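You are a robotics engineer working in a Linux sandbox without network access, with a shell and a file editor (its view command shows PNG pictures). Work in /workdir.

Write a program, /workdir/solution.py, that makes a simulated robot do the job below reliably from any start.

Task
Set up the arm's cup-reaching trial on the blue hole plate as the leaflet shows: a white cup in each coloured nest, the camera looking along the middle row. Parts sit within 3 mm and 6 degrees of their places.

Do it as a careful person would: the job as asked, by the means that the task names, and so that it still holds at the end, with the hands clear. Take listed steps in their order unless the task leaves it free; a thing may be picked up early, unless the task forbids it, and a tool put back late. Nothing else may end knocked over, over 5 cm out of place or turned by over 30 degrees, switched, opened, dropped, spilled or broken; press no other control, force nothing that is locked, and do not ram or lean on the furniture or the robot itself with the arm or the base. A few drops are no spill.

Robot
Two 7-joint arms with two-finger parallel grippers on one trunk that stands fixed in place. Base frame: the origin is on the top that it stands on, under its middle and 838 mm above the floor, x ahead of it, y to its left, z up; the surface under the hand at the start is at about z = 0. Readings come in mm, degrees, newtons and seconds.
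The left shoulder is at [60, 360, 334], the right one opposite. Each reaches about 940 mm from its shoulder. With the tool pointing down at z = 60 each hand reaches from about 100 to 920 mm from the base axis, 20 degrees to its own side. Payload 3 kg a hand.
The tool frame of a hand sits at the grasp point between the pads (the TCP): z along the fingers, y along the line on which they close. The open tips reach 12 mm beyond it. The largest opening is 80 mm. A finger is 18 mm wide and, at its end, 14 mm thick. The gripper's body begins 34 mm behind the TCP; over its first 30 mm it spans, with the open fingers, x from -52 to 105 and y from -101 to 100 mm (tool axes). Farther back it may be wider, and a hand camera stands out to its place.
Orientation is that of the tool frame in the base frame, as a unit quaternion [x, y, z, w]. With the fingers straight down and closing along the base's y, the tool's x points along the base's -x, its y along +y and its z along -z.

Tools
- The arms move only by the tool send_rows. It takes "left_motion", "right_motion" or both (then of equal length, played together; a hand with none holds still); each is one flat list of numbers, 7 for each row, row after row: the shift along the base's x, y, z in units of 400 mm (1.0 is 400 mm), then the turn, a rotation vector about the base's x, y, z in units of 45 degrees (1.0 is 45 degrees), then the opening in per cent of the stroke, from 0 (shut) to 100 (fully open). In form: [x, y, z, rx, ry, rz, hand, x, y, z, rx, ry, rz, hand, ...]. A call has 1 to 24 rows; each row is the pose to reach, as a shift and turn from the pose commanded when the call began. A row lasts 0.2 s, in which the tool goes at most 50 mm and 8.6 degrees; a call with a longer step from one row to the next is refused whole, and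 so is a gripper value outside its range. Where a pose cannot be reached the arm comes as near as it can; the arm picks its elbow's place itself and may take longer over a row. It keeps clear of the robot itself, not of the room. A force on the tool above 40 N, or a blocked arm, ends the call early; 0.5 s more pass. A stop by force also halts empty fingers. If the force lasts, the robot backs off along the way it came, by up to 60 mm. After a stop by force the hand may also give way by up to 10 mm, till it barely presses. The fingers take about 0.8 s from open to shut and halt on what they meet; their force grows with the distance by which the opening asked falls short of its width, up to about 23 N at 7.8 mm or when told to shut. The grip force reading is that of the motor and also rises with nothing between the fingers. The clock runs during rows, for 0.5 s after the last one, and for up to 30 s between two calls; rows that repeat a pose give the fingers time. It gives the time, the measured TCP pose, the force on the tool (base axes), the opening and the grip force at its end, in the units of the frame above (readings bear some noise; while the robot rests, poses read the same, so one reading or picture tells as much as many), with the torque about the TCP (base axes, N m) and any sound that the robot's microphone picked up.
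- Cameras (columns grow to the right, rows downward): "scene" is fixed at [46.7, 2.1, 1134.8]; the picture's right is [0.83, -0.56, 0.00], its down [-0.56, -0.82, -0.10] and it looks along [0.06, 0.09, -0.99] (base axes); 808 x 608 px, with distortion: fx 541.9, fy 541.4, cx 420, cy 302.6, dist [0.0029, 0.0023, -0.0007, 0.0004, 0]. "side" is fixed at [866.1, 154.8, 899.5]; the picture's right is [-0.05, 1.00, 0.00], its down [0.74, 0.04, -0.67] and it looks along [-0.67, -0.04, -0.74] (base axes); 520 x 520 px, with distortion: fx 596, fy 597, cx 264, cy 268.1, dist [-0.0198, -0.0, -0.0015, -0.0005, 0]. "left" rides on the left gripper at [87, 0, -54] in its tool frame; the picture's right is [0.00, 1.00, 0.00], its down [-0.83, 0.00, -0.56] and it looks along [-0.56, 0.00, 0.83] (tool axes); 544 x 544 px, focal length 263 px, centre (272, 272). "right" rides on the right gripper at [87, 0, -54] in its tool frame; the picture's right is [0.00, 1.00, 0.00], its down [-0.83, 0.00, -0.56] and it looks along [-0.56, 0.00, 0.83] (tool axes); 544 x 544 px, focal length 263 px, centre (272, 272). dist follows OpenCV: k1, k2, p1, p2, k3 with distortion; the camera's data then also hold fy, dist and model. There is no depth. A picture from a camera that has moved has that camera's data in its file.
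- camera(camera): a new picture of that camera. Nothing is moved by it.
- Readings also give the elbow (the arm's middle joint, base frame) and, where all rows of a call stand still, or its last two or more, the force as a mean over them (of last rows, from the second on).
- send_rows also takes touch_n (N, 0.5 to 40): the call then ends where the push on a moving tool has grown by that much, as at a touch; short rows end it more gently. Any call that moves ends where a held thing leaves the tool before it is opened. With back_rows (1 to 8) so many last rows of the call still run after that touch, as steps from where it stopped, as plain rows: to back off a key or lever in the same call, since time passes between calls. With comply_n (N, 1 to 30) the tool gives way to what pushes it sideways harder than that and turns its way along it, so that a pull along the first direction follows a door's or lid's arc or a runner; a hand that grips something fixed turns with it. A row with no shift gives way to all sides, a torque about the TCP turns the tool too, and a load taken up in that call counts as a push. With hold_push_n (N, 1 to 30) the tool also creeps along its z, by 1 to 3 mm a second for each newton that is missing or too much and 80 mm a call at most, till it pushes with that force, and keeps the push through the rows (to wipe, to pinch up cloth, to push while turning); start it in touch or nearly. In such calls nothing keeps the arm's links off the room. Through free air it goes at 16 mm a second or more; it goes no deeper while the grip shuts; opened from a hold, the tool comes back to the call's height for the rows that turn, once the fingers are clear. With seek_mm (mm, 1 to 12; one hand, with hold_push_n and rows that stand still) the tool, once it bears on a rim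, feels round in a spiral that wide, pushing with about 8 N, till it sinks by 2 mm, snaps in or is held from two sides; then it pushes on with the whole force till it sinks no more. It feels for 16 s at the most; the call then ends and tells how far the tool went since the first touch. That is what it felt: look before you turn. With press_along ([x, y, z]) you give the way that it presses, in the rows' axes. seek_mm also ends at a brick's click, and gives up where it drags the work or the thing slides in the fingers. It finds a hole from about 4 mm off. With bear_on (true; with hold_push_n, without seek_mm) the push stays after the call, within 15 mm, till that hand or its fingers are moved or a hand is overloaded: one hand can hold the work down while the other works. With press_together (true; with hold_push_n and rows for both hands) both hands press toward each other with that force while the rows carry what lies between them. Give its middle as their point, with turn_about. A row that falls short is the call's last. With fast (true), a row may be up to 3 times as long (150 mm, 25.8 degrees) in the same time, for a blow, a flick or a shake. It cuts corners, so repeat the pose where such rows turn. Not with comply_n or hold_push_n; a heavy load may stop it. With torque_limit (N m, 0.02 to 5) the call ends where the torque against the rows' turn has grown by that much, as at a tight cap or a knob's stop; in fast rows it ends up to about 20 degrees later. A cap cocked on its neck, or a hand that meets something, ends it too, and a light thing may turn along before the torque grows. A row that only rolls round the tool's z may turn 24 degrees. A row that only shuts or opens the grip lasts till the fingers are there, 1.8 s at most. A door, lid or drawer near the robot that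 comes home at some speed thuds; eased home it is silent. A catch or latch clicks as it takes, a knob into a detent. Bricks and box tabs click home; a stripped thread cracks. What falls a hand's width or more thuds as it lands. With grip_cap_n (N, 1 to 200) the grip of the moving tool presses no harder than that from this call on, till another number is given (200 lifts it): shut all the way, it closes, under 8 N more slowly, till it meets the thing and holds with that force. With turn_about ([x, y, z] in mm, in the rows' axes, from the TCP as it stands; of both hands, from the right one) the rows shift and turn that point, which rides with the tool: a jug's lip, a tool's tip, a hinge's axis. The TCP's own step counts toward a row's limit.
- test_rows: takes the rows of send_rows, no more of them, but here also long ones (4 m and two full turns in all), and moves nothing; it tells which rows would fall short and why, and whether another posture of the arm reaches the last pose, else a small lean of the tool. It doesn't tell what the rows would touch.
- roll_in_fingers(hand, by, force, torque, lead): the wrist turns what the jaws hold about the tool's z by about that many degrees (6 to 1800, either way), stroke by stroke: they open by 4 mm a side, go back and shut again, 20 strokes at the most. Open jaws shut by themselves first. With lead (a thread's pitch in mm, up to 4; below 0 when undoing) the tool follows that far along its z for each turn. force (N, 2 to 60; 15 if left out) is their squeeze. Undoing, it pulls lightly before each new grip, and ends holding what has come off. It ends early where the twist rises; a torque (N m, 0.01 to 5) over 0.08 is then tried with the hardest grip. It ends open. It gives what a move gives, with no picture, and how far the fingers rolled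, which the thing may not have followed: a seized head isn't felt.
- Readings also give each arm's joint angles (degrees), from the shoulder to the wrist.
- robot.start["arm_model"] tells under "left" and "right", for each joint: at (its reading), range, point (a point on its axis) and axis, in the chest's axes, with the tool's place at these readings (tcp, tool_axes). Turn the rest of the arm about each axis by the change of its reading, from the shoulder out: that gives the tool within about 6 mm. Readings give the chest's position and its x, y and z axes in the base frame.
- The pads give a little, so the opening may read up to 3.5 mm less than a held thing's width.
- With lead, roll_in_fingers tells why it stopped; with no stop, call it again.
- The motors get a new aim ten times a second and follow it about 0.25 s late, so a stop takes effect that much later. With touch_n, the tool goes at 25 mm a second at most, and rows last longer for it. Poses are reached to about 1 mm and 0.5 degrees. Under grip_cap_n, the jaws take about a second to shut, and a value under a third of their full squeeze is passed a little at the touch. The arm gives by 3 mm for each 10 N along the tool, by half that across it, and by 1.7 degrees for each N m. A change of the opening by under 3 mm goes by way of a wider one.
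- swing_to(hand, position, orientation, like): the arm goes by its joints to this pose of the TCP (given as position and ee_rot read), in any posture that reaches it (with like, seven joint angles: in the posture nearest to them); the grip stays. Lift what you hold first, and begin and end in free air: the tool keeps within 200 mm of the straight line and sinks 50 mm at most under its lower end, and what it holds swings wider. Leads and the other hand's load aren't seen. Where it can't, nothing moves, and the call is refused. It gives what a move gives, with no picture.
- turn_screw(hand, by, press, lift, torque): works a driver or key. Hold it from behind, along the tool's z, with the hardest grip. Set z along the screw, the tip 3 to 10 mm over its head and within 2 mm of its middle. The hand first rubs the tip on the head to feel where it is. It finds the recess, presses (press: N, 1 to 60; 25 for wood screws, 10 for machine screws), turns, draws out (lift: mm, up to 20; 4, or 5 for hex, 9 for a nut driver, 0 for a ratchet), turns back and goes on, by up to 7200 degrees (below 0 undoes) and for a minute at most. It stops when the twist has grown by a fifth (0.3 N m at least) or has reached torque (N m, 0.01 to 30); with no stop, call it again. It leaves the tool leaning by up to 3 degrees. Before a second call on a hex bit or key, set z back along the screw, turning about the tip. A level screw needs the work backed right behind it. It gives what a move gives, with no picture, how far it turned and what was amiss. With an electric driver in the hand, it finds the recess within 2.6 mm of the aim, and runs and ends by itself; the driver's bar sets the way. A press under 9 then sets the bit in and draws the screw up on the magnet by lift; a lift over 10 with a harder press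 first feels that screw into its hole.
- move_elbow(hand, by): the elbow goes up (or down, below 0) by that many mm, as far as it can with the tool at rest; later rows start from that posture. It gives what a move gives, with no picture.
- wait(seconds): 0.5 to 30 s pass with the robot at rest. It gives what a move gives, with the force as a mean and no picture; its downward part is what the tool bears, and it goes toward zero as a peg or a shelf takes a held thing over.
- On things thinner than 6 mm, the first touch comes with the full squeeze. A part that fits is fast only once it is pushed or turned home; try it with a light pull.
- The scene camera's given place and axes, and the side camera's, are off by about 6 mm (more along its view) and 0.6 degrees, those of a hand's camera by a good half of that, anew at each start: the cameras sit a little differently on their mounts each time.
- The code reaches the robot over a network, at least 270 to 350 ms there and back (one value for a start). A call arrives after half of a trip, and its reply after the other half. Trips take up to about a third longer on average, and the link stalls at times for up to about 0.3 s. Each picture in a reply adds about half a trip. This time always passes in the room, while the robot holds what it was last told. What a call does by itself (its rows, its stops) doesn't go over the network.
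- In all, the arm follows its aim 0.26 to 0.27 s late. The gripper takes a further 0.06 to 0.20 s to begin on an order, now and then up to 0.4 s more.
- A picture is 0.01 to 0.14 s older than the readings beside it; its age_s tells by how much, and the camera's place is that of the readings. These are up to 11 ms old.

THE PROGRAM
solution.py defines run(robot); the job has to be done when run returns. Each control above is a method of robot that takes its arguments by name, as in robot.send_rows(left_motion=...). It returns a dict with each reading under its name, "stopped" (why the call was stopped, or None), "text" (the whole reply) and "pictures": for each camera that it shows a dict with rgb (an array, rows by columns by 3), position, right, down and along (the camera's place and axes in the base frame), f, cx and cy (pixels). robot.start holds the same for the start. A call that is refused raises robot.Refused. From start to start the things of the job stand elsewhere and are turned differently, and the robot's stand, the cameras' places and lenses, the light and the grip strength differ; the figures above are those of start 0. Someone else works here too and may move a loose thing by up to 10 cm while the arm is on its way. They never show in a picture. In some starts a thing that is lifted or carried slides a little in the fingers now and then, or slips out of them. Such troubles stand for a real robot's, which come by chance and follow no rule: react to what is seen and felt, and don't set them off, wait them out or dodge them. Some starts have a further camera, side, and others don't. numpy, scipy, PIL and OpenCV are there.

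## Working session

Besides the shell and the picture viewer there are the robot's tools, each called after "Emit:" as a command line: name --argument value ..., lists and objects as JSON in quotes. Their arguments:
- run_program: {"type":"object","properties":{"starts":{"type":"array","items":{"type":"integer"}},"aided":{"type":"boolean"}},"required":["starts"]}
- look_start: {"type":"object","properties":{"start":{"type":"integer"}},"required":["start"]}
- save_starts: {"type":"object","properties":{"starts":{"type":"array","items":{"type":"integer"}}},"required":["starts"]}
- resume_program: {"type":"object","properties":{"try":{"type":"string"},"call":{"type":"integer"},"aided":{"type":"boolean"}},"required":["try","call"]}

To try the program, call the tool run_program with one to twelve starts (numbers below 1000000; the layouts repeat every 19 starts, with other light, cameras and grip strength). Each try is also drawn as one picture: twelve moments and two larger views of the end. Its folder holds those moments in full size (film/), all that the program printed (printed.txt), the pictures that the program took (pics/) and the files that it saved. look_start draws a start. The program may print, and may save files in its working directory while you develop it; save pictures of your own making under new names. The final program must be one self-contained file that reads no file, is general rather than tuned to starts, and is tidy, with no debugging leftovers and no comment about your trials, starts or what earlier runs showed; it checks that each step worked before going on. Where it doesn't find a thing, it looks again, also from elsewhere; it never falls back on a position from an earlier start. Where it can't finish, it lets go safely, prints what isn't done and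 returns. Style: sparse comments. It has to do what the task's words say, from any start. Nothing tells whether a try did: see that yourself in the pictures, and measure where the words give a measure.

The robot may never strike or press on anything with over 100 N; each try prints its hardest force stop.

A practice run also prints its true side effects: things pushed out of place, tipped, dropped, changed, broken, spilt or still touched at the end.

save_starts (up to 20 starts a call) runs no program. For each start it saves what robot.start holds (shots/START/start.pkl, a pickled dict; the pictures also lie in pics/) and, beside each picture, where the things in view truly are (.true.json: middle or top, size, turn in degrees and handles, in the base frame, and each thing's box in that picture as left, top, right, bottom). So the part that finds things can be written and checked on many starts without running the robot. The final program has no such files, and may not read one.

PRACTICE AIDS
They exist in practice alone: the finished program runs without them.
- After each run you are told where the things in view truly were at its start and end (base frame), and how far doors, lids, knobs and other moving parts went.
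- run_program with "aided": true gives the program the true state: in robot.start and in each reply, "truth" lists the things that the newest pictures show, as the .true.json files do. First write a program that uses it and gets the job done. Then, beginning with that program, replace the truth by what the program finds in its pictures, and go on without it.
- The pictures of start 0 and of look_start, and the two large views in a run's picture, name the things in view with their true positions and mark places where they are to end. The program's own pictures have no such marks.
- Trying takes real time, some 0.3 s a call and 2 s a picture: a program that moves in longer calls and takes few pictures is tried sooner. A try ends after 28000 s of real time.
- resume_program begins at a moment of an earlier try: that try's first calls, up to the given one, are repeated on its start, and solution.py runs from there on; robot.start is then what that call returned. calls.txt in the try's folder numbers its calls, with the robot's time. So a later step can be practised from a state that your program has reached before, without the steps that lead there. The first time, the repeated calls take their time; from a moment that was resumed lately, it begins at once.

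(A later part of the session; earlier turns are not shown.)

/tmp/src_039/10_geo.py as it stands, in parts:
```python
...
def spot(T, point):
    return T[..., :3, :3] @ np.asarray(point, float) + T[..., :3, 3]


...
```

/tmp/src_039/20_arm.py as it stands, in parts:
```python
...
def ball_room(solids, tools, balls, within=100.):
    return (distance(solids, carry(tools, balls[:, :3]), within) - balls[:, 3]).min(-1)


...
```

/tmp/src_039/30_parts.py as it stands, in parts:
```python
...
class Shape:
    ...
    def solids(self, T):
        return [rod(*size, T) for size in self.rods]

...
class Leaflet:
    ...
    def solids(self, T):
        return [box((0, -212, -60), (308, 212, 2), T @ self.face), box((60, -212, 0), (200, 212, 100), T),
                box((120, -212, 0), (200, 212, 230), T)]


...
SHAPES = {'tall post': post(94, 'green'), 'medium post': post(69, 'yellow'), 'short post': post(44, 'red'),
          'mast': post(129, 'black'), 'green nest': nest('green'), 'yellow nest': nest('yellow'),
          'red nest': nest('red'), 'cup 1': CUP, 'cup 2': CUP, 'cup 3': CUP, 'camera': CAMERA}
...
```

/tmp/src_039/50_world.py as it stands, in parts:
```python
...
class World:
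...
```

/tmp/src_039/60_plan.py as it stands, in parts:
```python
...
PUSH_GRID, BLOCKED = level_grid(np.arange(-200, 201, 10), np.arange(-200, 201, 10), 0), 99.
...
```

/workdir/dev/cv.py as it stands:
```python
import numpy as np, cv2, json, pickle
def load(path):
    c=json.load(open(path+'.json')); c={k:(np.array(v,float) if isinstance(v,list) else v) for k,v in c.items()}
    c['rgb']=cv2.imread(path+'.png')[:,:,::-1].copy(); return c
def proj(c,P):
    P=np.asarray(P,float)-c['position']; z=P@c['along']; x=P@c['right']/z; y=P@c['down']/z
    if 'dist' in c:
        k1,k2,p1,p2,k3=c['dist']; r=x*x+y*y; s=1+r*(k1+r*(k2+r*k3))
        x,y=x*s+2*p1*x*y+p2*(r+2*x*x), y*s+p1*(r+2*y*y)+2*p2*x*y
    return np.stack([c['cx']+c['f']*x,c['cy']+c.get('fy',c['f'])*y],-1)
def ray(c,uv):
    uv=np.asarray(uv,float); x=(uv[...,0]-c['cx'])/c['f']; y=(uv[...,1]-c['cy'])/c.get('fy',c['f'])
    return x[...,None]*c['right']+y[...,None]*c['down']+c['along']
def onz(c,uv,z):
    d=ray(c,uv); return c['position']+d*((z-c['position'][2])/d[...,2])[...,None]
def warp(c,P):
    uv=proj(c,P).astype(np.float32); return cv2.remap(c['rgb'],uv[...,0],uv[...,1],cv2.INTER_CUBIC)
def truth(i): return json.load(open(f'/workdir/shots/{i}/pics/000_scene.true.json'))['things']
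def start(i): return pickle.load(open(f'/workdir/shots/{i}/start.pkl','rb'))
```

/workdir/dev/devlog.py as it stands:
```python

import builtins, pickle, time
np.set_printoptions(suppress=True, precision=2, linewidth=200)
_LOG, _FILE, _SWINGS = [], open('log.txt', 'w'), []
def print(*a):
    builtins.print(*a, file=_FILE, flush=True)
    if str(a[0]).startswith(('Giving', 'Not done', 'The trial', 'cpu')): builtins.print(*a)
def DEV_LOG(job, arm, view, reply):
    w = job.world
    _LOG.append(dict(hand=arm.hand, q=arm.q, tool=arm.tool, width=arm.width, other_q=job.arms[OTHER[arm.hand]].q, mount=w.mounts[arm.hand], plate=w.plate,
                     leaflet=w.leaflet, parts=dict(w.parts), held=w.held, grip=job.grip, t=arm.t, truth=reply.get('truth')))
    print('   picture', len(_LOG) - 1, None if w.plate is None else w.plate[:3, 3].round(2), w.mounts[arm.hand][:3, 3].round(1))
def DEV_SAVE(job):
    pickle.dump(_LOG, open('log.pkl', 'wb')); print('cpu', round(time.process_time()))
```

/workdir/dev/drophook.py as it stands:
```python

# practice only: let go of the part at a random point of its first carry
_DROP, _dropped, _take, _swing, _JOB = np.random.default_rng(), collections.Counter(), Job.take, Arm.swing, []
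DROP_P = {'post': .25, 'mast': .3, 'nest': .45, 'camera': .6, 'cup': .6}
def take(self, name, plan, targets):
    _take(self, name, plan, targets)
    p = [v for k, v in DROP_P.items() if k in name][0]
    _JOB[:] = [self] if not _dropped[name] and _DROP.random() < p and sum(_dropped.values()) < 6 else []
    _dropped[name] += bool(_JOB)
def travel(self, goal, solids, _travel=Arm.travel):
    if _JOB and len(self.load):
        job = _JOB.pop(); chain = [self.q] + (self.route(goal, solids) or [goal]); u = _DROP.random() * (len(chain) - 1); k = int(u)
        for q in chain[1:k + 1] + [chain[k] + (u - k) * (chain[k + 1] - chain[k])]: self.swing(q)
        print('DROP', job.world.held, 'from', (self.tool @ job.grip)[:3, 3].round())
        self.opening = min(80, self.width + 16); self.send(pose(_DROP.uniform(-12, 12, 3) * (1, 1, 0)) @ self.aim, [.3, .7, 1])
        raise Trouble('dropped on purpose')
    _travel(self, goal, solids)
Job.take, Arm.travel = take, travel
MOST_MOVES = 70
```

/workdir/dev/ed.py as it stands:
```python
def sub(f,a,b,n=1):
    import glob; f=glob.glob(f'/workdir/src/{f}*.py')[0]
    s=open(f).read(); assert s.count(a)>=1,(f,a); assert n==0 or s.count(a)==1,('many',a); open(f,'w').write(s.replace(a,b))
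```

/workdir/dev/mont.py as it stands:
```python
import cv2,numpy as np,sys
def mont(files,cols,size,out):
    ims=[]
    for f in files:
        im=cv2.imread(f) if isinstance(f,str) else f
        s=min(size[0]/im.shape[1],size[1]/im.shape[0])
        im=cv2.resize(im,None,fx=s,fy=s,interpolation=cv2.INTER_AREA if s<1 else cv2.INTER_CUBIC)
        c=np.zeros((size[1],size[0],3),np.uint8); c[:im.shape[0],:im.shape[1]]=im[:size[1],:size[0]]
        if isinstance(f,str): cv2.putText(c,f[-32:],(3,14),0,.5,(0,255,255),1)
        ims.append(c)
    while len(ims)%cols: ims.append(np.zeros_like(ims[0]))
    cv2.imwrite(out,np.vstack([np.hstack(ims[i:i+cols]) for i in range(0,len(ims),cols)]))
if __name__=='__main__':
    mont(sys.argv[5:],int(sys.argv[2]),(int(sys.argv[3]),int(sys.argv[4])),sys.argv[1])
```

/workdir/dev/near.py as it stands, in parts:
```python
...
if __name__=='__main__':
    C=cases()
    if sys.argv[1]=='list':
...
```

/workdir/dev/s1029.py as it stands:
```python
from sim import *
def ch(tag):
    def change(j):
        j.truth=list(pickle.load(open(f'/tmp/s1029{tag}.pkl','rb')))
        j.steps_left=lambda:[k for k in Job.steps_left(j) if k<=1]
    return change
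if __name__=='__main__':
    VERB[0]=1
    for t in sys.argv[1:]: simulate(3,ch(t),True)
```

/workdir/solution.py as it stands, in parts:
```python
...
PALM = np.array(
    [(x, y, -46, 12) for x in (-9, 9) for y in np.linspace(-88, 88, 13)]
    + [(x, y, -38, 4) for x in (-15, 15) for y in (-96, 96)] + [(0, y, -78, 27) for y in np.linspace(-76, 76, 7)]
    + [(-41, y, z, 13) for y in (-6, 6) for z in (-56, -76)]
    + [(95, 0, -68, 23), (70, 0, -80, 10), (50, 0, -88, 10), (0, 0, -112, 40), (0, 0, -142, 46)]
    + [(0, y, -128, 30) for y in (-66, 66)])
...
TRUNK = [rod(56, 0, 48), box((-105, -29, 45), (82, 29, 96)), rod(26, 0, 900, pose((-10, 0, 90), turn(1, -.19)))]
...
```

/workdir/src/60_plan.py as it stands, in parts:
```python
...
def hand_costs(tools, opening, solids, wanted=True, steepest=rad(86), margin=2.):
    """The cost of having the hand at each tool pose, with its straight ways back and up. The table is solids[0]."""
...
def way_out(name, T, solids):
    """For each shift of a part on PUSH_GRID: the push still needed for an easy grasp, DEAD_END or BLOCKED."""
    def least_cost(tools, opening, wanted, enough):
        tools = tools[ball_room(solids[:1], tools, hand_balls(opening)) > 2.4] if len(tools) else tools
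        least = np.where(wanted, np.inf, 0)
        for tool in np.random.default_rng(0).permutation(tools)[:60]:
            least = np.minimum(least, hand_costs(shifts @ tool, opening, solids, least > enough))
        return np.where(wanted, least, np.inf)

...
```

```bash
cd /workdir/dev; export OMP_NUM_THREADS=1 OPENBLAS_NUM_THREADS=1; python3 - <<'E'
from ed import sub
sub('60','''            least = np.minimum(least, hand_costs(shifts @ tool, opening, solids, least > enough))
''','''            live = (least > enough) & (trunk_room(shifts @ tool) > 0)
            least = np.minimum(least, hand_costs(shifts @ tool, opening, solids, live))
''')
sub('20','''def arm_room(hand, q, solids):''','''def trunk_room(tools):
    return ball_room(TRUNK, tools, PALM) - 10


def arm_room(hand, q, solids):''')
sub('20',"ball_room(TRUNK, links[7], PALM) - 10,","trunk_room(links[7]),")
E
cat > q5.py <<'E'
from data import *
W=World(); W.plate,W.leaflet,W.parts=pickle.load(open(f'/tmp/s1029a.pkl','rb'))
name='medium post'; T=W.parts[name]; solids=W.solids(name,*sys.argv[1:]); t0=time.time()
c=way_out(name,T,solids); m=spot(T,SHAPES[name].middle); print(time.time()-t0)
print('     ',' '.join(f'{m[1]+y:4.0f}' for y in PUSH_GRID[0,12:34,1]))
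for i in range(6,27): print(f'{m[0]+PUSH_GRID[i,0,0]:5.0f}',' '.join('   .' if v>=99 else f'{v:4.1f}' for v in c[i,12:34]))
E
python3 q5.py > /tmp/a.txt & python3 q5.py camera > /tmp/b.txt; wait; cat /tmp/a.txt /tmp/b.txt
```

```text
6.267956972122192
        -8    2   12   22   32   42   52   62   72   82   92  102  112  122  132  142  152  162  172  182  192  202
  -70    .    .    .    .    .    .    . 98.0 98.0 98.0 98.0 98.0 98.0 98.0 98.0 98.0 98.0 98.0 98.0 98.0 98.0 98.0
  -60    .    .    .    .    .    .    .    . 98.0 98.0 98.0 98.0 98.0 98.0 98.0 98.0 98.0 98.0 98.0 98.0 98.0 98.0
  -50    .    .    .    .    .    .    .    . 98.0 98.0 98.0 98.0 98.0 98.0 98.0 98.0 98.0 98.0 98.0 98.0 98.0 98.0
  -40    .    .    .    .    .    .    .    . 98.0 98.0 98.0 98.0 98.0 98.0 98.0 98.0 98.0 98.0 98.0 98.0 98.0 98.0
  -30    .    .    .    .    .    .    .    . 98.0 98.0 98.0 98.0 98.0 98.0 98.0 98.0 98.0 98.0 98.0 98.0 98.0 98.0
  -20    .    .    .    .    .    .    .    . 98.0 98.0 98.0 98.0 98.0 98.0 98.0 98.0 98.0 98.0 98.0 98.0 98.0 98.0
  -10    .    .    .    .    .    .    .    . 98.0 98.0 98.0 98.0 98.0 98.0 98.0 98.0 98.0 98.0 98.0 98.0 98.0 98.0
    0    .    .    .    .    .    .    .    . 98.0 98.0 98.0 98.0 98.0 98.0 98.0    .    .    .    . 98.0 98.0 98.0
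   10    .    .    .    .    .    .    .    . 98.0 98.0 98.0 98.0 98.0 98.0    .    .    .    .    .    . 98.0 98.0
   20    .    .    .    .    .    .    .    . 98.0 98.0 98.0 98.0 98.0 98.0    .    .    .    .    .    .    . 98.0
   30    .    .    .    .    .    .    .    . 98.0 98.0 98.0 98.0 98.0 98.0    .    .    .    .    .    . 98.0 98.0
   40    .    .    .    .    .    .    . 98.0 98.0 98.0 98.0 98.0 98.0 98.0 98.0    .    .    .    .    . 98.0 98.0
   50    .    .    .    .    .    .    . 98.0 98.0 98.0 98.0 98.0 98.0 98.0    .    .    .    .    .    . 98.0 98.0
   60    .    .    .    .    .    . 98.0 98.0 98.0 98.0 98.0 98.0 98.0    .    .    .    .    .    . 98.0 98.0 98.0
   70    .    .    .    .    . 98.0 98.0 98.0 98.0 98.0 98.0 98.0 98.0    .    .    .    .    .    .    . 98.0 98.0
   80    .    .    .    . 98.0 98.0 98.0 98.0 98.0 98.0 98.0 98.0 98.0    .    .    .    .    .    .    . 98.0 98.0
   90 98.0 98.0 98.0 98.0 98.0 98.0 98.0 98.0 98.0 98.0 98.0 98.0 98.0 98.0    .    .    .    .    . 98.0 98.0 98.0
  100    .    .    .    .    .    .    .    .    .    .    .    .    .    .    .    .    .    .  1.9  2.4  2.9 98.0
  110    .    .    .    .    .    .    .    .    .    .    .    .    .    .    .    .    .  1.4  1.9  2.4  2.9  3.4
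  120    .    .    .    .    .    .    .    .    .    .    .    .    .    .    .    .    .  1.4  1.9  2.4  2.9  3.4
  130    .    .    .    .    .    .    .    .    .    .    .    .    .    .    .    .    .  1.8  1.9  2.4  2.9  3.4
5.56365966796875
        -8    2   12   22   32   42   52   62   72   82   92  102  112  122  132  142  152  162  172  182  192  202
  -70    .    .    .    .    .    .    . 98.0 10.9  6.9  6.4  6.4  6.4  6.4  6.4  6.4  6.4  6.4  6.4  6.4  6.4  6.4
  -60    .    .    .    .    .    .    .    . 10.4  6.4  5.9  5.9  5.9  5.9  5.9  5.9  5.9  5.9  5.9  5.9  5.9  5.9
  -50    .    .    .    .    .    .    .    .  9.9  5.9  5.4  5.4  5.4  5.4  5.4  5.4  5.4  5.4  5.4  5.4  5.4  5.4
  -40    .    .    .    .    .    .    .    .  9.4  5.4  4.9  4.9  4.9  4.9  4.9  4.9  4.9  4.9  4.9  4.9  4.9  4.9
  -30    .    .    .    .    .    .    .    .  8.9  5.4  4.9  4.4  4.4  4.4  4.4  4.4  4.4  4.4  4.4  4.4  4.4  4.9
  -20    .    .    .    .    .    .    .    .  8.4  5.4  4.9  4.4  3.9  3.9  3.9  3.9  3.9  3.9  3.9  3.9  3.9  4.4
  -10    .    .    .    .    .    .    .    .  7.9  5.9  4.9  4.4  3.9  3.4  3.4  3.4  3.4  3.4  3.4  3.4  3.9  3.9
    0    .    .    .    .    .    .    .    .  7.4  5.9  4.9  4.4  3.9  3.4  2.9  2.9  2.9  2.9  2.9  2.9  3.4  3.4
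   10    .    .    .    .    .    .    .    .  6.9  5.4  4.4  3.9  3.4  2.9  2.4  2.4  2.4  2.4  2.4  2.4  2.9  3.0
   20    .    .    .    .    .    .    .    .  6.4  4.9  3.9  3.4  2.9  2.4  1.9  1.9  1.9  1.9  1.9  2.0  2.5  2.9
   30    .    .    .    .    .    .    .    .  5.9  4.4  3.4  2.9  2.4  1.9  1.5  1.4  1.4  1.4  1.5  1.9  2.4  2.9
   40    .    .    .    .    .    .    . 98.0  5.4  3.9  3.4  2.9  2.4  1.9  1.4  1.0  0.9  1.0  1.4  1.9  2.4  2.4
   50    .    .    .    .    .    .    . 98.0  4.9  3.9  3.4  2.9  2.4  1.9  1.4  0.9  0.5  0.9  1.4  1.9  1.9  2.4
   60    .    .    .    .    .    . 98.0 98.0  4.4  3.9  3.1  2.6  2.1  1.6  1.4  0.9  0.4  0.9  1.4  1.4  1.9  2.4
   70    .    .    .    .    . 98.0 98.0  4.9  4.1  3.6  3.1  2.6  2.1  1.6  1.1  0.9  0.5  0.9  0.9  1.4  1.9  2.4
   80    .    .    .    . 98.0 98.0  5.4  4.6  4.1  3.6  3.1  2.6  2.1  1.6  1.1  0.6  0.5  0.4  0.9  1.4  1.9  2.4
   90 98.0 98.0 98.0 98.0 98.0  5.9  5.1  4.6  4.1  3.6  3.1  2.6  2.1  1.6  1.1  0.6  0.5  0.5  0.9  1.4  1.9  2.4
  100    .    .    .    .    .    .    .    .    .    .    .    .    .    .    .    .    .  0.5  1.0  1.4  1.9  2.4
  110    .    .    .    .    .    .    .    .    .    .    .    .    .    .    .    .    .  1.0  1.0  1.5  1.9  2.4
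  120    .    .    .    .    .    .    .    .    .    .    .    .    .    .    .    .    .  1.4  1.5  1.5  2.0  2.4
  130    .    .    .    .    .    .    .    .    .    .    .    .    .    .    .    .    .  1.8  1.9  2.0  2.0  2.5
```

```bash
cd /workdir/dev; export OMP_NUM_THREADS=1 OPENBLAS_NUM_THREADS=1; python3 s1029.py a > /tmp/a.txt & python3 s1029.py b > /tmp/b.txt; wait; cat /tmp/a.txt /tmp/b.txt; cat wide.sh
(python3 near.py 1 7 8 9 10 11 202 207 407; python3 sim.py 16; WIDE=1 python3 sim.py drop 'short post' 90 55 56;  WIDE=1 python3 sim.py drop 'short post' 90 58 59) > /tmp/n1a.txt 2>&1 & (python3 near.py 100 103 105 107 110 111 204 304 307 507; WIDE=1 python3 sim.py drop camera 93 10 12) > /tmp/n1b.txt 2>&1; wait; cat /tmp/n1a.txt /tmp/n1b.txt | cut -c1-260
```

```text
MOVE camera right 3.8 to [175. 235.   4.] 120 hold [ 0.  0. 56.] 0.0 open 54.4
PUSH medium post right [77. 58. 37.] [24. 89.  0.] 46.0
MOVE medium post right 5.8 to [265.  10.   4.] 24 hold [-7. -0. 54.] 70.0 open 40
3 ok 72s cpu 24 cc:r3.8*0 PUSH-mp:r[24. 89.]z37l46 mp:r5.8 []
PUSH medium post right [81. 52. 38.] [-36.  10.   0.] 31.0
PUSH medium post left [-50.  72.  24.] [62.  0.  0.] 30.0
PUSH medium post right [68. 56. 37.] [24. 89.  0.] 46.0
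MOVE medium post right 5.4 to [265.  10.   4.] 24 hold [-7.  0. 61.] 70.0 open 40
3 ok 100s cpu 66 PUSH-mp:r[-36.  10.]z38l31 PUSH-mp:l[62.  0.]z24l30 PUSH-mp:r[24. 89.]z37l46 mp:r5.4 []
#!/bin/bash
# wide.sh "name:lean" a b  -> one line per seed, 2 at a time
cd /workdir/dev; export OMP_NUM_THREADS=1 OPENBLAS_NUM_THREADS=1 WIDE=1
seq $2 $(($3-1)) | xargs -P2 -I{} bash -c "echo {} \$(timeout 700 python3 -u sim.py drop '${1%:*}' ${1#*:} {} \$(({}+1)) 2>&1 | cut -c1-330)"
Still running in the background as job /tmp/bash_jobs.1000/0de599b6389f (pid 4635).
```

```bash
cat /tmp/n1a.txt /tmp/n1b.txt | cut -c1-260
```

```text
1 medium post [92. 45. 13.] 125 18 ok 64s cpu 12 PUSH-mp:r[ 46. -80.]z37l30 mp:r2.5*90 mp:r6.4 []
7 medium post [ 15. 114.  13.] 120 3 ok 99s cpu 33 cc:r3.8*0 PUSH-mp:r[32. 18.]z38l30 mp:r4.7*90 mp:r5.3 ['no clear way for the right arm', 'no clear way for the right arm', 'no clear way for the right arm']
8 cup 2 [107.  94.  22.] 131 17 ok 76s cpu 19 PUSH-c2:r[26. 26.]z37l30 c2:l12.8*81 c2:r5.8 []
9 tall post [116.  30.  13.] 349 6 ok 40s cpu 13 PUSH-tp:r[ 36. -10.]z36l21 tp:r5.9 []
100 medium post [112. -41.  13.] 335 15 ok 41s cpu 12 PUSH-mp:l[-10. -36.]z37l30 mp:l6.6 []
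103 tall post [78. 43. 13.] 125 5 ok 182s cpu 76 PUSH-tp:l[ 26. -26.]z35l34 mp:l1.5*0 PUSH-tp:r[-31.  54.]z35l24 yn:r2.2*0 gn:l2.9*0 PUSH-tp:r[-26.  26.]z23l30 PUSH-tp:r[32. 18.]z38l41 tp:r6.1*90 tp:r5.5 []
105 short post [ 192. -318.   13.] 256 13 ok 75s cpu 18 PUSH-sp:l[ 89. -24.]z37l36 sp:l6.6*90 sp:r7.9 []
107 medium post [17. 85. 13.] 197 3 ok 87s cpu 18 PUSH-mp:l[60. 16.]z25l31 mp:r12.4*90 mp:r5.6 []
110 cup 3 [133. 260.  22.] 13 13 ok 95s cpu 36 PUSH-c3:r[54. 31.]z45l40 c2:r2.3*0 c3:r6.1*0 c3:l1.9 []
111 short post [123. -41.  13.] 62 17 ok 66s cpu 16 PUSH-sp:l[ -64. -110.]z24l20 sp:l3.8*90 sp:l7.1 []
204 medium post [  85. -108.   13.] 215 7 ok 61s cpu 13 PUSH-mp:l[ 18. -32.]z22l15 mp:l2.9*90 mp:l6.1 []
304 medium post [ 61. -77.  13.] 225 7 ok 100s cpu 38 PUSH-mp:l[-26. -26.]z22l45 gn:l2.6*0 PUSH-mp:l[ 26. -26.]z37l23 mp:l8.3*90 mp:l6.3 ['no clear way for the left arm', 'no clear way for the left arm']
307 medium post [14. 97. 13.] 93 3 ok 143s cpu 233 mp:l33.5*90 mp:l31.7*90 mp:l31.7*90 mp:l31.7*90 mp:l31.7*90 mp:r6.4 ['no clear way for the left arm']
507 medium post [ 3. 91. 13.] 108    MOCK: rows out of reach left [-145.   58.  -49.  167.   93.   25.  -12.]
3 ok 126s cpu 29 cc:r3.9*0 PUSH-mp:l[54. 31.]z25l30 mp:r5.1*90 mp:r5.4 ['no clear way for the right arm', 'no clear way for the right arm', 'no clear way for the right arm', 'no clear way for the left arm']
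camera 93 [  82. -190.   22.] 10 ok 45s cpu 8 PUSH-cc:l[16. 60.]z44l30 cc:l5.1 []
camera 93 [21. 89. 22.]    MOCK: rows out of reach left [-151.   65.  -62.  168.  114.   45.  -50.]
11 ok 93s cpu 14 PUSH-cc:l[92.  0.]z35l15 cc:r7.9 cc:r1.7 []
```

```bash
kill -- -$(cat /tmp/bash_jobs.1000/0de599b6389f/pid); pkill -f near.py; pkill -f sim.py; cd /workdir/dev; export OMP_NUM_THREADS=1 OPENBLAS_NUM_THREADS=1; sed -i "s/^    C=cases()/    C=cases(); VERB[0]=int(os.environ.get('V',0))/" near.py; V=1 timeout 100 python3 -u near.py 10 > /tmp/a.txt 2>&1 & V=2 timeout 100 python3 -u near.py 307 > /tmp/b.txt 2>&1; wait; cut -c1-200 /tmp/a.txt; cut -c1-150 /tmp/b.txt | head -50
```

```text
10 cup 3 [135. 223.  22.] 23 PUSH cup 3 right [173. 245.  42.] [-80. -46.   0.] 15.0
MOVE cup 3 left 11.6 to [ 310. -251.   19.] 2 hold [-2.  3.  9.] 120.0 open 58
307 medium post [14. 97. 13.] 93 MOVE medium post left 30.5 to [145. 100.  31.] 2 hold [-6. -3. 20.] 70.0 open 40
no clear way for the left arm
MOVE medium post left 33.5 to [145. 100.  31.] 2 hold [-6. -3. 20.] 70.0 open 40
  2s left swing  at [239.1 384.  798.3] off [0. 0. 0.] 0.0 w 80.0 F None 
  5s left swing  at [  0.8 454.9 685.6] off [-0. -0.  0.] 0.0 w 80.0 F None 
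  9s left swing  at [-216.9  322.8  432.1] off [0. 0. 0.] 0.0 w 80.0 F None 
  13s left swing  at [-460.   446.7  251.4] off [0. 0. 0.] 0.0 w 80.0 F None 
  15s left swing  at [-317.   105.8  146.4] off [0. 0. 0.] 0.0 w 80.0 F None 
  17s left swing  at [ 13.4 106.4  84.7] off [0. 0. 0.] 0.0 w 80.0 F None 
  18s left rows  at [ 13.4 106.4  84.7] off [0. 0. 0.] 0.0 w 40.0 F None 
  22s left rows touch at [14.7 82.5 18.9] off [-0. -0.  0.] 0.0 w 40.0 F None 
  23s left rows grip_ at [14.7 82.5 18.9] off [-0. -0.  0.] 0.0 w 0.0 F None 
  25s left rows  at [14.7 82.5 78.9] off [ 0.  0. -0.] 0.0 w 0.0 F None 
  26s left swing  at [14.8 82.5 78.9] off [0. 0. 0.] 0.0 w 0.0 F None 
   in hand [0. 0. 0.] [0. 0. 0.]
  28s left rows  at [14.7 82.5 18.9] off [ 0.  0. -0.] 0.0 w 0.0 F None 
  29s left rows grip_ at [14.7 82.5 18.9] off [ 0.  0. -0.] 0.0 w 40.0 F None 
  31s left rows  at [ 13.4 106.4  84.7] off [-0. -0. -0.] 0.0 w 40.0 F None 
MOVE medium post left 31.7 to [145. 100.  31.] 2 hold [ 7. -0. 20.] 70.0 open 40
  32s left swing  at [ 13.4 106.4  84.7] off [0. 0. 0.] 0.0 w 40.0 F None 
  33s left rows  at [ 13.4 106.4  84.7] off [0. 0. 0.] 0.0 w 40.0 F None 
  37s left rows touch at [14.7 82.5 18.9] off [-0. -0.  0.] 0.0 w 40.0 F None 
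  38s left rows grip_ at [14.7 82.5 18.9] off [-0. -0.  0.] 0.0 w 0.0 F None 
  40s left rows  at [14.7 82.5 78.9] off [ 0.  0. -0.] 0.0 w 0.0 F None 
```

```bash
cd /workdir/dev; export OMP_NUM_THREADS=1 OPENBLAS_NUM_THREADS=1; python3 - <<'E'
from ed import sub
sub('60','''    elsewhere = free & (np.linalg.norm(PUSH_GRID, axis=2) > 25) & (spot(T, shape.middle)[0] + PUSH_GRID[..., 0] > 40)
    costs = np.where(free, DEAD_END, BLOCKED)
''','''    ahead = spot(T, shape.middle)[0] + PUSH_GRID[..., 0]
    elsewhere = free & (np.linalg.norm(PUSH_GRID, axis=2) > 25) & (ahead > 40)
    costs, cramped = np.where(free, DEAD_END, BLOCKED), .03 * (130 - ahead).clip(0)
''')
sub('60',"np.minimum(costs, 2 * least_cost(","np.minimum(costs, cramped + 2 * least_cost(")
E
cat > /tmp/jobs.txt <<'E'
near.py 10
sim.py 16
s1029.py a
near.py 202
near.py 207
near.py 407
near.py 110
near.py 111
near.py 8
near.py 7
sim.py drop 'short post' 90 55 56
sim.py drop 'short post' 90 61 62
sim.py drop camera 93 16 17
sim.py drop 'short post' 90 58 59
E
export WIDE=1; timeout 420 xargs -d '\n' -P2 -I{} bash -c "echo {}: \$(timeout 120 python3 -u {} 2>&1 | tail -n 2 | cut -c1-300)" < /tmp/jobs.txt
```

```text
near.py 10: 10 cup 3 [135. 223. 22.] 23 13 ok 59s cpu 22 PUSH-c3:r[-18. -32.]z43l30 PUSH-c3:r[ 18. -32.]z43l30 c3:r6.4 []
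sim.py 16: 16 ok 397s cpu 44 tp:l1.8*90 tp:l5.8 mp:l1.0 sp:l1.6 mm:l1.2 rn:l1.5 yn:l2.4 gn:l1.6 PUSH-cc:r[62. 0.]z45l30 cc:r5.0*93 cc:r5.1 cc:r1.6 c2:r1.3 c1:r1.4 c3:r2.0 []
s1029.py a: MOVE medium post right 5.8 to [265. 10. 4.] 24 hold [-7. -0. 54.] 70.0 open 40 3 ok 72s cpu 21 cc:r3.8*0 PUSH-mp:r[24. 89.]z37l46 mp:r5.8 []
near.py 202: 202 medium post [64. 83. 13.] 139 12 ok 145s cpu 53 PUSH-mp:l[32. 18.]z36l19 c2:r2.0*0 yn:r2.2*0 rn:r1.8*0 PUSH-mp:r[44. 44.]z22l15 mp:r2.3*90 mp:r6.2 ['no clear way for the right arm']
near.py 407: 407 medium post [55. 97. 13.] 29 3 ok 61s cpu 8 cc:r3.9*0 mp:r5.2 []
near.py 207: 207 medium post [ 24. 106. 13.] 111 MOCK: rows out of reach left [119. 11. -25. 168. -82. 26. 101.] 3 ok 119s cpu 68 cc:r3.8*0 PUSH-mp:l[89. 24.]z26l30 mp:r3.7*90 mp:r5.9 ['no clear way for the left arm', 'no clear way for the left arm', 'no clear way for the left arm', 'no clear way for the left arm', 'no clear way for the left arm', 'no clear way for the left arm']
near.py 111: 111 short post [123. -41. 13.] 62 17 ok 69s cpu 21 PUSH-sp:l[ 54. -31.]z36l30 c2:l2.2*0 sp:r9.7 []
near.py 110: 110 cup 3 [133. 260. 22.] 13 13 ok 95s cpu 28 PUSH-c3:r[54. 31.]z45l40 c2:r2.3*0 c3:r6.1*0 c3:l1.9 []
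near.py 8: 8 cup 2 [107. 94. 22.] 131 17 ok 76s cpu 17 PUSH-c2:r[26. 26.]z37l30 c2:l12.8*81 c2:r5.8 []
near.py 7: 7 medium post [ 15. 114. 13.] 120 3 ok 101s cpu 35 cc:r3.8*0 PUSH-mp:r[54. 31.]z38l30 mp:r4.3*90 mp:r5.3 ['no clear way for the right arm', 'no clear way for the right arm', 'no clear way for the right arm']
sim.py drop short post 90 55 56: short post 90 [ 8. -119. 13.] 17 ok 89s cpu 25 PUSH-sp:l[123. 33.]z26l30 PUSH-sp:l[ 31. -54.]z34l15 sp:l3.6*90 sp:l7.1 []
sim.py drop short post 90 61 62: short post 90 [266. 409. 13.] 4 ok 86s cpu 28 PUSH-sp:r[-31. -54.]z38l33 c1:r1.7*0 sp:l5.2*90 sp:l6.3 []
sim.py drop camera 93 16 17: camera 93 [354. -45. 40.] 16 ok 81s cpu 29 PUSH-cc:r[-54. -31.]z63l26 PUSH-cc:r[-54. -31.]z61l15 cc:r6.4 cc:r1.7 []
sim.py drop short post 90 58 59: short post 90 [183. 314. 13.] 1 ok 88s cpu 39 PUSH-sp:r[ 36. -10.]z37l40 PUSH-sp:r[37. 0.]z36l32 PUSH-sp:r[ 10. -36.]z37l23 sp:r9.1*90 sp:r6.9 []
```

```bash
cd /workdir && ls && md5sum solution.py /tmp/final_039.py && cat dev/build.sh && diff -r src /tmp/src_039 | head -300
```

```text
data
dev
pics
runs
shots
solution.py
src
start0
c9f02f0ac595bd1b02c02afd0b7640f9  solution.py
c9f02f0ac595bd1b02c02afd0b7640f9  /tmp/final_039.py
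#!/bin/bash
# build.sh dev|drop|final
cd /workdir
case $1 in
final) cat src/*.py | grep -v '#DEV$' > solution.py;;
drop) cat src/*.py dev/devlog.py dev/drophook.py > solution.py;;
corner) cat src/*.py dev/devlog.py dev/cornerhook.py > solution.py;;
false) cat src/*.py dev/devlog.py dev/falsehook.py > solution.py;;
*) cat src/*.py dev/devlog.py > solution.py;;
esac
python3 -c "import ast;ast.parse(open('/workdir/solution.py').read())" && wc -l solution.py
diff -r src/20_arm.py /tmp/src_039/20_arm.py
25,28d24
< def trunk_room(tools):
<     return ball_room(TRUNK, tools, PALM) - 10
< 
< 
37c33
<         trunk_room(links[7]),
---
>         ball_room(TRUNK, links[7], PALM) - 10,
diff -r src/60_plan.py /tmp/src_039/60_plan.py
7,11c7
< PUSH_GRID, DEAD_END, BLOCKED = level_grid(np.arange(-200, 201, 10), np.arange(-200, 201, 10), 0), 98., 99.
< # Stances of a pushing hand: where it leans, how far, its turn from the push (degrees), and its offset to the side.
< SQUARE = np.array([(*lean, yaw, 0) for lean in [(0, 0), *itertools.product(range(0, 360, 45), (15, 30, 45))]
<                    for yaw in range(0, 360, 90)])
< OBLIQUE = np.random.default_rng(0).uniform((0, 0, 0, -7), (360, 57, 360, 7), (800, 4))
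---
> PUSH_GRID, BLOCKED = level_grid(np.arange(-200, 201, 10), np.arange(-200, 201, 10), 0), 99.
165c161
< def pushing_poses(name, T, way, stances=SQUARE):
---
> def pushing_poses(name, T, way):
169,172c165,169
<     heading, lean, yaw = rad(stances[:, :3]).T
<     turns = turn(2, heading) @ turn(1, lean) @ turn(2, -heading) @ pointing_down(np.arctan2(way[1], way[0]) + yaw)
<     tools = backed(pose((low + high) * (.5, .5, 0) + stances[:, 3:] * np.cross(way, UP), turns), 9.)
<     highest, tips = spot(T, SHAPES[name].middle)[2] + 10, carry(tools, fingers[:, :3])[..., 2].min(1) - 3
---
>     leans = [np.eye(3)] + [turn(2, heading) @ turn(1, lean) @ turn(2, -heading)
>                            for heading in rad(np.arange(0, 360, 45)) for lean in rad([15, 30, 45])]
>     turns = np.array(leans)[:, None] @ pointing_down(np.arctan2(way[1], way[0]) + rad([0, 90, 180, 270]))
>     tools = backed(pose((low + high) * (.5, .5, 0), turns.reshape(-1, 3, 3)), 9.)
>     highest, tips = spot(T, SHAPES[name].middle)[2] + 8, carry(tools, fingers[:, :3])[..., 2].min(1) - 3
181,188d177
< def room_to_rest(name, T, solids, shifts):
<     """For each level shift of a part: whether it would be clear of everything there, and still have ground under it."""
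<     balls = part_balls(name)
<     below = spot(T, SHAPES[name].middle) * (1, 1, 0) + (carry(T, balls[:, :3])[:, 2].min() - 4) * UP
<     free = ball_room(solids + PEDESTALS, pose(shifts) @ raised(T, 2.), balls) > -1.5
<     return free & (distance(solids, below + shifts) < 0)
< 
< 
190c179
<     """For each shift of a part on PUSH_GRID: the push still needed for an easy grasp, DEAD_END or BLOCKED."""
---
>     """For each shift of a part on PUSH_GRID: the push still needed for an easy grasp, or BLOCKED."""
195,196c184
<             live = (least > enough) & (trunk_room(shifts @ tool) > 0)
<             least = np.minimum(least, hand_costs(shifts @ tool, opening, solids, live))
---
>             least = np.minimum(least, hand_costs(shifts @ tool, opening, solids, least > enough))
199,202c187,192
<     shape, shifts, free = SHAPES[name], pose(PUSH_GRID), room_to_rest(name, T, solids, PUSH_GRID)
<     ahead = spot(T, shape.middle)[0] + PUSH_GRID[..., 0]
<     elsewhere = free & (np.linalg.norm(PUSH_GRID, axis=2) > 25) & (ahead > 40)
<     costs, cramped = np.where(free, DEAD_END, BLOCKED), .03 * (130 - ahead).clip(0)
---
>     shape, balls, shifts = SHAPES[name], part_balls(name), pose(PUSH_GRID)
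>     below = spot(T, shape.middle) * (1, 1, 0) + (carry(T, balls[:, :3])[:, 2].min() - 4) * UP
>     free = ball_room(solids + PEDESTALS, shifts @ raised(T, 2.), balls) > -1.5
>     free &= distance(solids, below + PUSH_GRID) < 0
>     elsewhere = free & (np.linalg.norm(PUSH_GRID, axis=2) > 25) & (below[0] + PUSH_GRID[..., 0] > 40)
>     costs = np.where(free, BLOCKED - 1, BLOCKED)
206c196
<         costs = np.minimum(costs, cramped + 2 * least_cost(tools, width + 14, elsewhere, .3))
---
>         costs = np.minimum(costs, 2 * least_cost(tools, width + 14, elsewhere, .3))
215c205
< def plan_push(name, T, solids, postures_now, failures, bar):
---
> def plan_push(name, T, solids, postures_now, failures):
219,221c209,210
<     cells = np.int32((shifts - PUSH_GRID[0, 0]) / 10 + .5)
<     left = way_out(name, T, solids)[cells[:, 0], cells[:, 1]]
<     free = room_to_rest(name, T, solids, np.multiply.outer(np.linspace(.1, 1, 10), shifts)).all(0) & (left < bar)
---
>     cells = np.int32((np.multiply.outer(np.linspace(.1, 1, 10), shifts) - PUSH_GRID[0, 0]) / 10 + .5)
>     passed = way_out(name, T, solids)[cells[..., 0], cells[..., 1]]
223,225c212,214
<     ranks = np.where(free, left + np.linalg.norm(shifts, axis=1) * (.01 + .04 * slant), np.inf)
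<     for shift, stances in itertools.product(shifts[np.argsort(ranks)[:free.sum()]], (SQUARE, OBLIQUE)):
<         starts, stroke = pushing_poses(name, T, unit(shift), stances), shift + RUN_UP * unit(shift)
---
>     ranks = np.where(passed.max(0) < BLOCKED, passed[-1] + np.linalg.norm(shifts, axis=1) * (.01 + .04 * slant), np.inf)
>     for shift in shifts[np.argsort(ranks)[:min(40, np.isfinite(ranks).sum())]]:
>         starts, stroke = pushing_poses(name, T, unit(shift)), shift + RUN_UP * unit(shift)
diff -r src/70_job.py /tmp/src_039/70_job.py
377c377
<     def way_by_push(self, name, bar=DEAD_END):
---
>     def way_by_push(self, name):
379c379
<             push = plan_push(name, self.world.parts[name], self.world.solids(name), self.postures(), self.failures, bar)
---
>             push = plan_push(name, self.world.parts[name], self.world.solids(name), self.postures(), self.failures)
398d397
<         return self.way_by_push(name, BLOCKED)
```

```bash
cd /workdir && export OMP_NUM_THREADS=1 OPENBLAS_NUM_THREADS=1 && dev/build.sh final && awk 'length>120' solution.py; python3 dev/unused.py; grep -n -i 'DEV\|trial\|start [0-9]' solution.py | head; md5sum solution.py; cp solution.py /tmp/final_045.py; rm -rf /tmp/src_045; cp -r src /tmp/src_045; sed -n 360,420p src/70_job.py
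```

```text
1924 solution.py
unused local outline {'eye'}
1:"""Builds the cup-reaching trial on the hole plate, step by step as the leaflet shows. Units: mm, radians."""
929:    """Turns the trial camera about its axis to where its lens is seen, and tells how plainly it is."""
978:    def trial(self):
1411:    """Upright poses well clear of the other parts and of the trial: in a spare hole or, for a cup, on the table."""
1412:    shape, others = SHAPES[name], world.clutter(name) + world.trial()
1419:    """Targets in which a part rests in the open, leaning about so much; the trial camera's lens stays as in T."""
1427:    rooms = distance(world.clutter(name) + world.trial() * for_long, places + 10 * UP, 170)
1554:        """Looks at the trial camera from in front of its lens, and notes where it points."""
1922:        print('The trial is set up.')
725fead8899b44b9aafe901fe0c377c0  solution.py
        """A part that rests on this one, blocks the step's place, or would be shut in by the step."""
        world, seat = self.world, self.world.seat(step)
        if name not in world.tops():
            return max(world.stack(name), key=lambda other: world.parts[other][2, 3])
        for other in self.neighbours(name, world.unplaced(), [seat[:3, 3]], 110):
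            T, solids = world.parts[other], world.solids(name, other)
            if ball_room(part_solids(other, T), raised(seat, np.arange(0, 100, 8)), part_balls(name)).min() < 2.5:
                return other
            afterwards = lift_cost(other, T, solids + part_solids(name, seat))
            if afterwards > EASY and afterwards > lift_cost(other, T, solids) + 1:
                return other

    def part_for(self, step):
        world = self.world
        names = [name for name in world.parts if name.startswith(STEPS[step][0]) and name not in world.placed()]
        return min(names, key=lambda name: (name not in world.tops(), apart(world.parts[name], world.seat(step))))

    def way_by_push(self, name, bar=DEAD_END):
        if self.cleared.count(name) < 10:
            push = plan_push(name, self.world.parts[name], self.world.solids(name), self.postures(), self.failures, bar)
            return push and functools.partial(self.push, name, *push)

    def dig_out(self, name):
        """For a part that no hand gets at: moves a loose neighbour, pushes the part, or else takes a tower down."""
        world, T, world.trapped = self.world, self.world.parts[name], name
        tops = self.neighbours(name, world.tops(), [spot(T, SHAPES[name].middle)], 170)
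        loose = [top for top in tops if top in world.unplaced()]
        in_vain = {top: lift_cost(name, T, world.solids(name, *world.stack(top))) > EASY for top in tops}
        tops = [top for top in tops if top not in self.cleared]
        tops.sort(key=lambda top: (in_vain[top], top not in loose))
        easy = [top for top in tops if top in loose and not in_vain[top]]
        for other in easy + [name] + [top for top in tops if top not in easy]:
            move = other != name and self.way_aside(other)
            if move:
                self.cleared.append(other)
            move = move or other in loose + [name] and self.way_by_push(other)
            if move:
                return move
        return self.way_by_push(name, BLOCKED)

    def make_room(self, name, step):
        """Moves the loose part that is most in the way, or this one itself, into the open; they take turns."""
        world, seat = self.world, self.world.seat(step)
        if self.way_aside(name):
            near = self.neighbours(name, world.unplaced(), [world.parts[name][:3, 3], seat[:3, 3]], 170)
            near.sort(key=lambda other: self.plan_for(name, seat @ SPINS, without=[other]).cost)
            return first(self.way_aside(other) for other in sorted(near[:1] + [name] + near[1:], key=self.moved.count))

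    def next_move(self, steps):
        step, name = steps[0], self.part_for(steps[0])
        other = self.world.trapped
        if other == name or other not in self.world.unplaced():
            other = self.in_the_way(name, step)
            for twin in steps[1:]:
                if other == STEPS[twin][0] and name.endswith('nest') and other.endswith('nest'):
                    step, name = twin, other
                    other = self.in_the_way(name, step)
        move = (other and (self.way_aside(other) or self.dig_out(other))
                or self.way_home(name, step) or self.make_room(name, step) or self.dig_out(name))
        if not move:
            raise Stuck(f'I find no way to grasp the {name}')
```

Emit:
resume_program --try "043_start1029" --call 88

```text
start 1029: the program ran to its end; ended at 1223 s after 445 calls; force stops 0; side effects: none; picture: runs/045_start1029/film.png
truly, at the start (base frame, mm): short post middle [210.0, -310.0, 22.0], turned 83.0 degrees; red cup nest middle [297.0, 191.0, 15.0], turned 117.0 degrees; white trial cup middle [377.0, 353.0, 25.0], turned 75.0 degrees; medium post middle [37.0, 80.0, 35.0], turned -67.0 degrees; yellow cup nest middle [110.0, -52.0, 14.0], turned -174.0 degrees; white trial cup middle [406.0, 242.0, 25.0], turned -164.0 degrees; tall post middle [85.0, -127.0, 47.0], turned 16.0 degrees; green cup nest middle [323.0, 55.0, 14.0], turned 92.0 degrees; white trial cup middle [250.0, 346.0, 25.0], turned -132.0 degrees; camera mast middle [315.0, -215.0, 69.0], turned -90.0 degrees; white trial camera middle [52.0, 157.0, 39.0], turned 178.0 degrees; leaflet middle [473.0, -102.0, 133.0], turned -91.0 degrees; cell camera head middle [777.0, 431.0, 123.0], turned to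 0.0 degrees (shut -90.0, open 90.0); cell camera lens middle [798.0, 406.0, 132.0], turned to -0.1 degrees (shut -15.0, open 60.0); camera lead middle [702.0, 521.0, 19.0]; cell camera middle [776.0, 452.0, 87.0], turned -90.0 degrees
truly, at the end (base frame, mm): short post middle [155.0, -45.0, 26.0], turned 108.0 degrees; red cup nest middle [155.0, -45.0, 49.0], turned 72.0 degrees; white trial cup middle [266.0, -100.0, 129.0], turned 180.0 degrees; medium post middle [265.0, 10.0, 39.0], turned 161.0 degrees; yellow cup nest middle [265.0, 10.0, 74.0], turned 139.0 degrees; white trial cup middle [155.0, -45.0, 79.0], turned 135.0 degrees; tall post middle [265.0, -100.0, 51.0], turned 15.0 degrees; green cup nest middle [265.0, -100.0, 99.0], turned 56.0 degrees; white trial cup middle [265.0, 10.0, 104.0], turned -117.0 degrees; camera mast middle [210.0, 120.0, 69.0], turned -30.0 degrees; white trial camera middle [210.0, 117.0, 158.0], turned 0.0 degrees
truly, parts that move: cell camera head turns from -90 (shut) to 90 (open) degrees: 0 at the start, 0 to 0 on the way, 0 at the end; cell camera lens turns from -15 (shut) to 60 (open) degrees: -0.1 at the start, -0.1 to -0.1 on the way, -0.1 at the end; tester lid clamp turns from 0 (shut) to 90 (open) degrees: 90 at the start, 90 to 90 on the way, 90 at the end; tester lid turns from 0 (shut) to 100 (open) degrees: -0 at the start, -0 to -0 on the way, -0 at the end; sprung pin bed slides from 0 (shut) to 1 (open) mm: -0 at the start, -0 to -0 on the way, -0 at the end
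the short post did not come up
The trial is set up.
```

```bash
cd /workdir; md5sum solution.py; uptime; ps aux --sort=-%cpu | head -5; tail -3 runs/045_start1029/calls.txt; ls -la --time-style=full-iso runs/045_start1029 | head
```

```text
725fead8899b44b9aafe901fe0c377c0  solution.py
 15:43:55 up  4:13,  0 users,  load average: 0.06, 0.10, 0.25
USER       PID %CPU %MEM    VSZ   RSS TTY      STAT START   TIME COMMAND
root      1818  0.4  0.0      0     0 ?        I    11:48   1:03 [kdamond.0]
root         1  0.4  0.3  66616 14124 ?        S<Ll 11:30   1:00 /process_api --firecracker-init --addr 0.0.0.0:2024 --max-ws-buffer-size 32768 --block-local-connections --log-vsock-port 5002 --control-vsock-port 5001 --listen-vsock-port 2024 --tcp-readiness-only --auth-required
root        43  0.0  0.0      0     0 ?        SN   11:30   0:03 [khugepaged]
530 1218.3 s swing_to
531 1218.6 s camera
532 1223.3 s swing_to
total 1564
drwxr-xr-x   4 agent agent    4096 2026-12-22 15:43:39.046838857 +0000 .
drwxr-xr-x 182 agent agent    4096 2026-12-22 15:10:44.362766684 +0000 ..
-rw-r--r--   1 agent agent   11037 1970-01-01 00:00:00.000000000 +0000 calls.txt
drwxr-xr-x   2 agent agent    4096 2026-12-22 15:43:39.002838855 +0000 film
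-rw-r--r--   1 agent agent 1460419 1970-01-01 00:00:00.000000000 +0000 film.png
drwxr-xr-x   2 agent agent   12288 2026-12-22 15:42:24.921051558 +0000 pics
-rw-r--r--   1 agent agent      52 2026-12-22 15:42:27.098836227 +0000 printed.txt
-rw-r--r--   1 agent agent   97118 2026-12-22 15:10:44.371195660 +0000 solution.py
```

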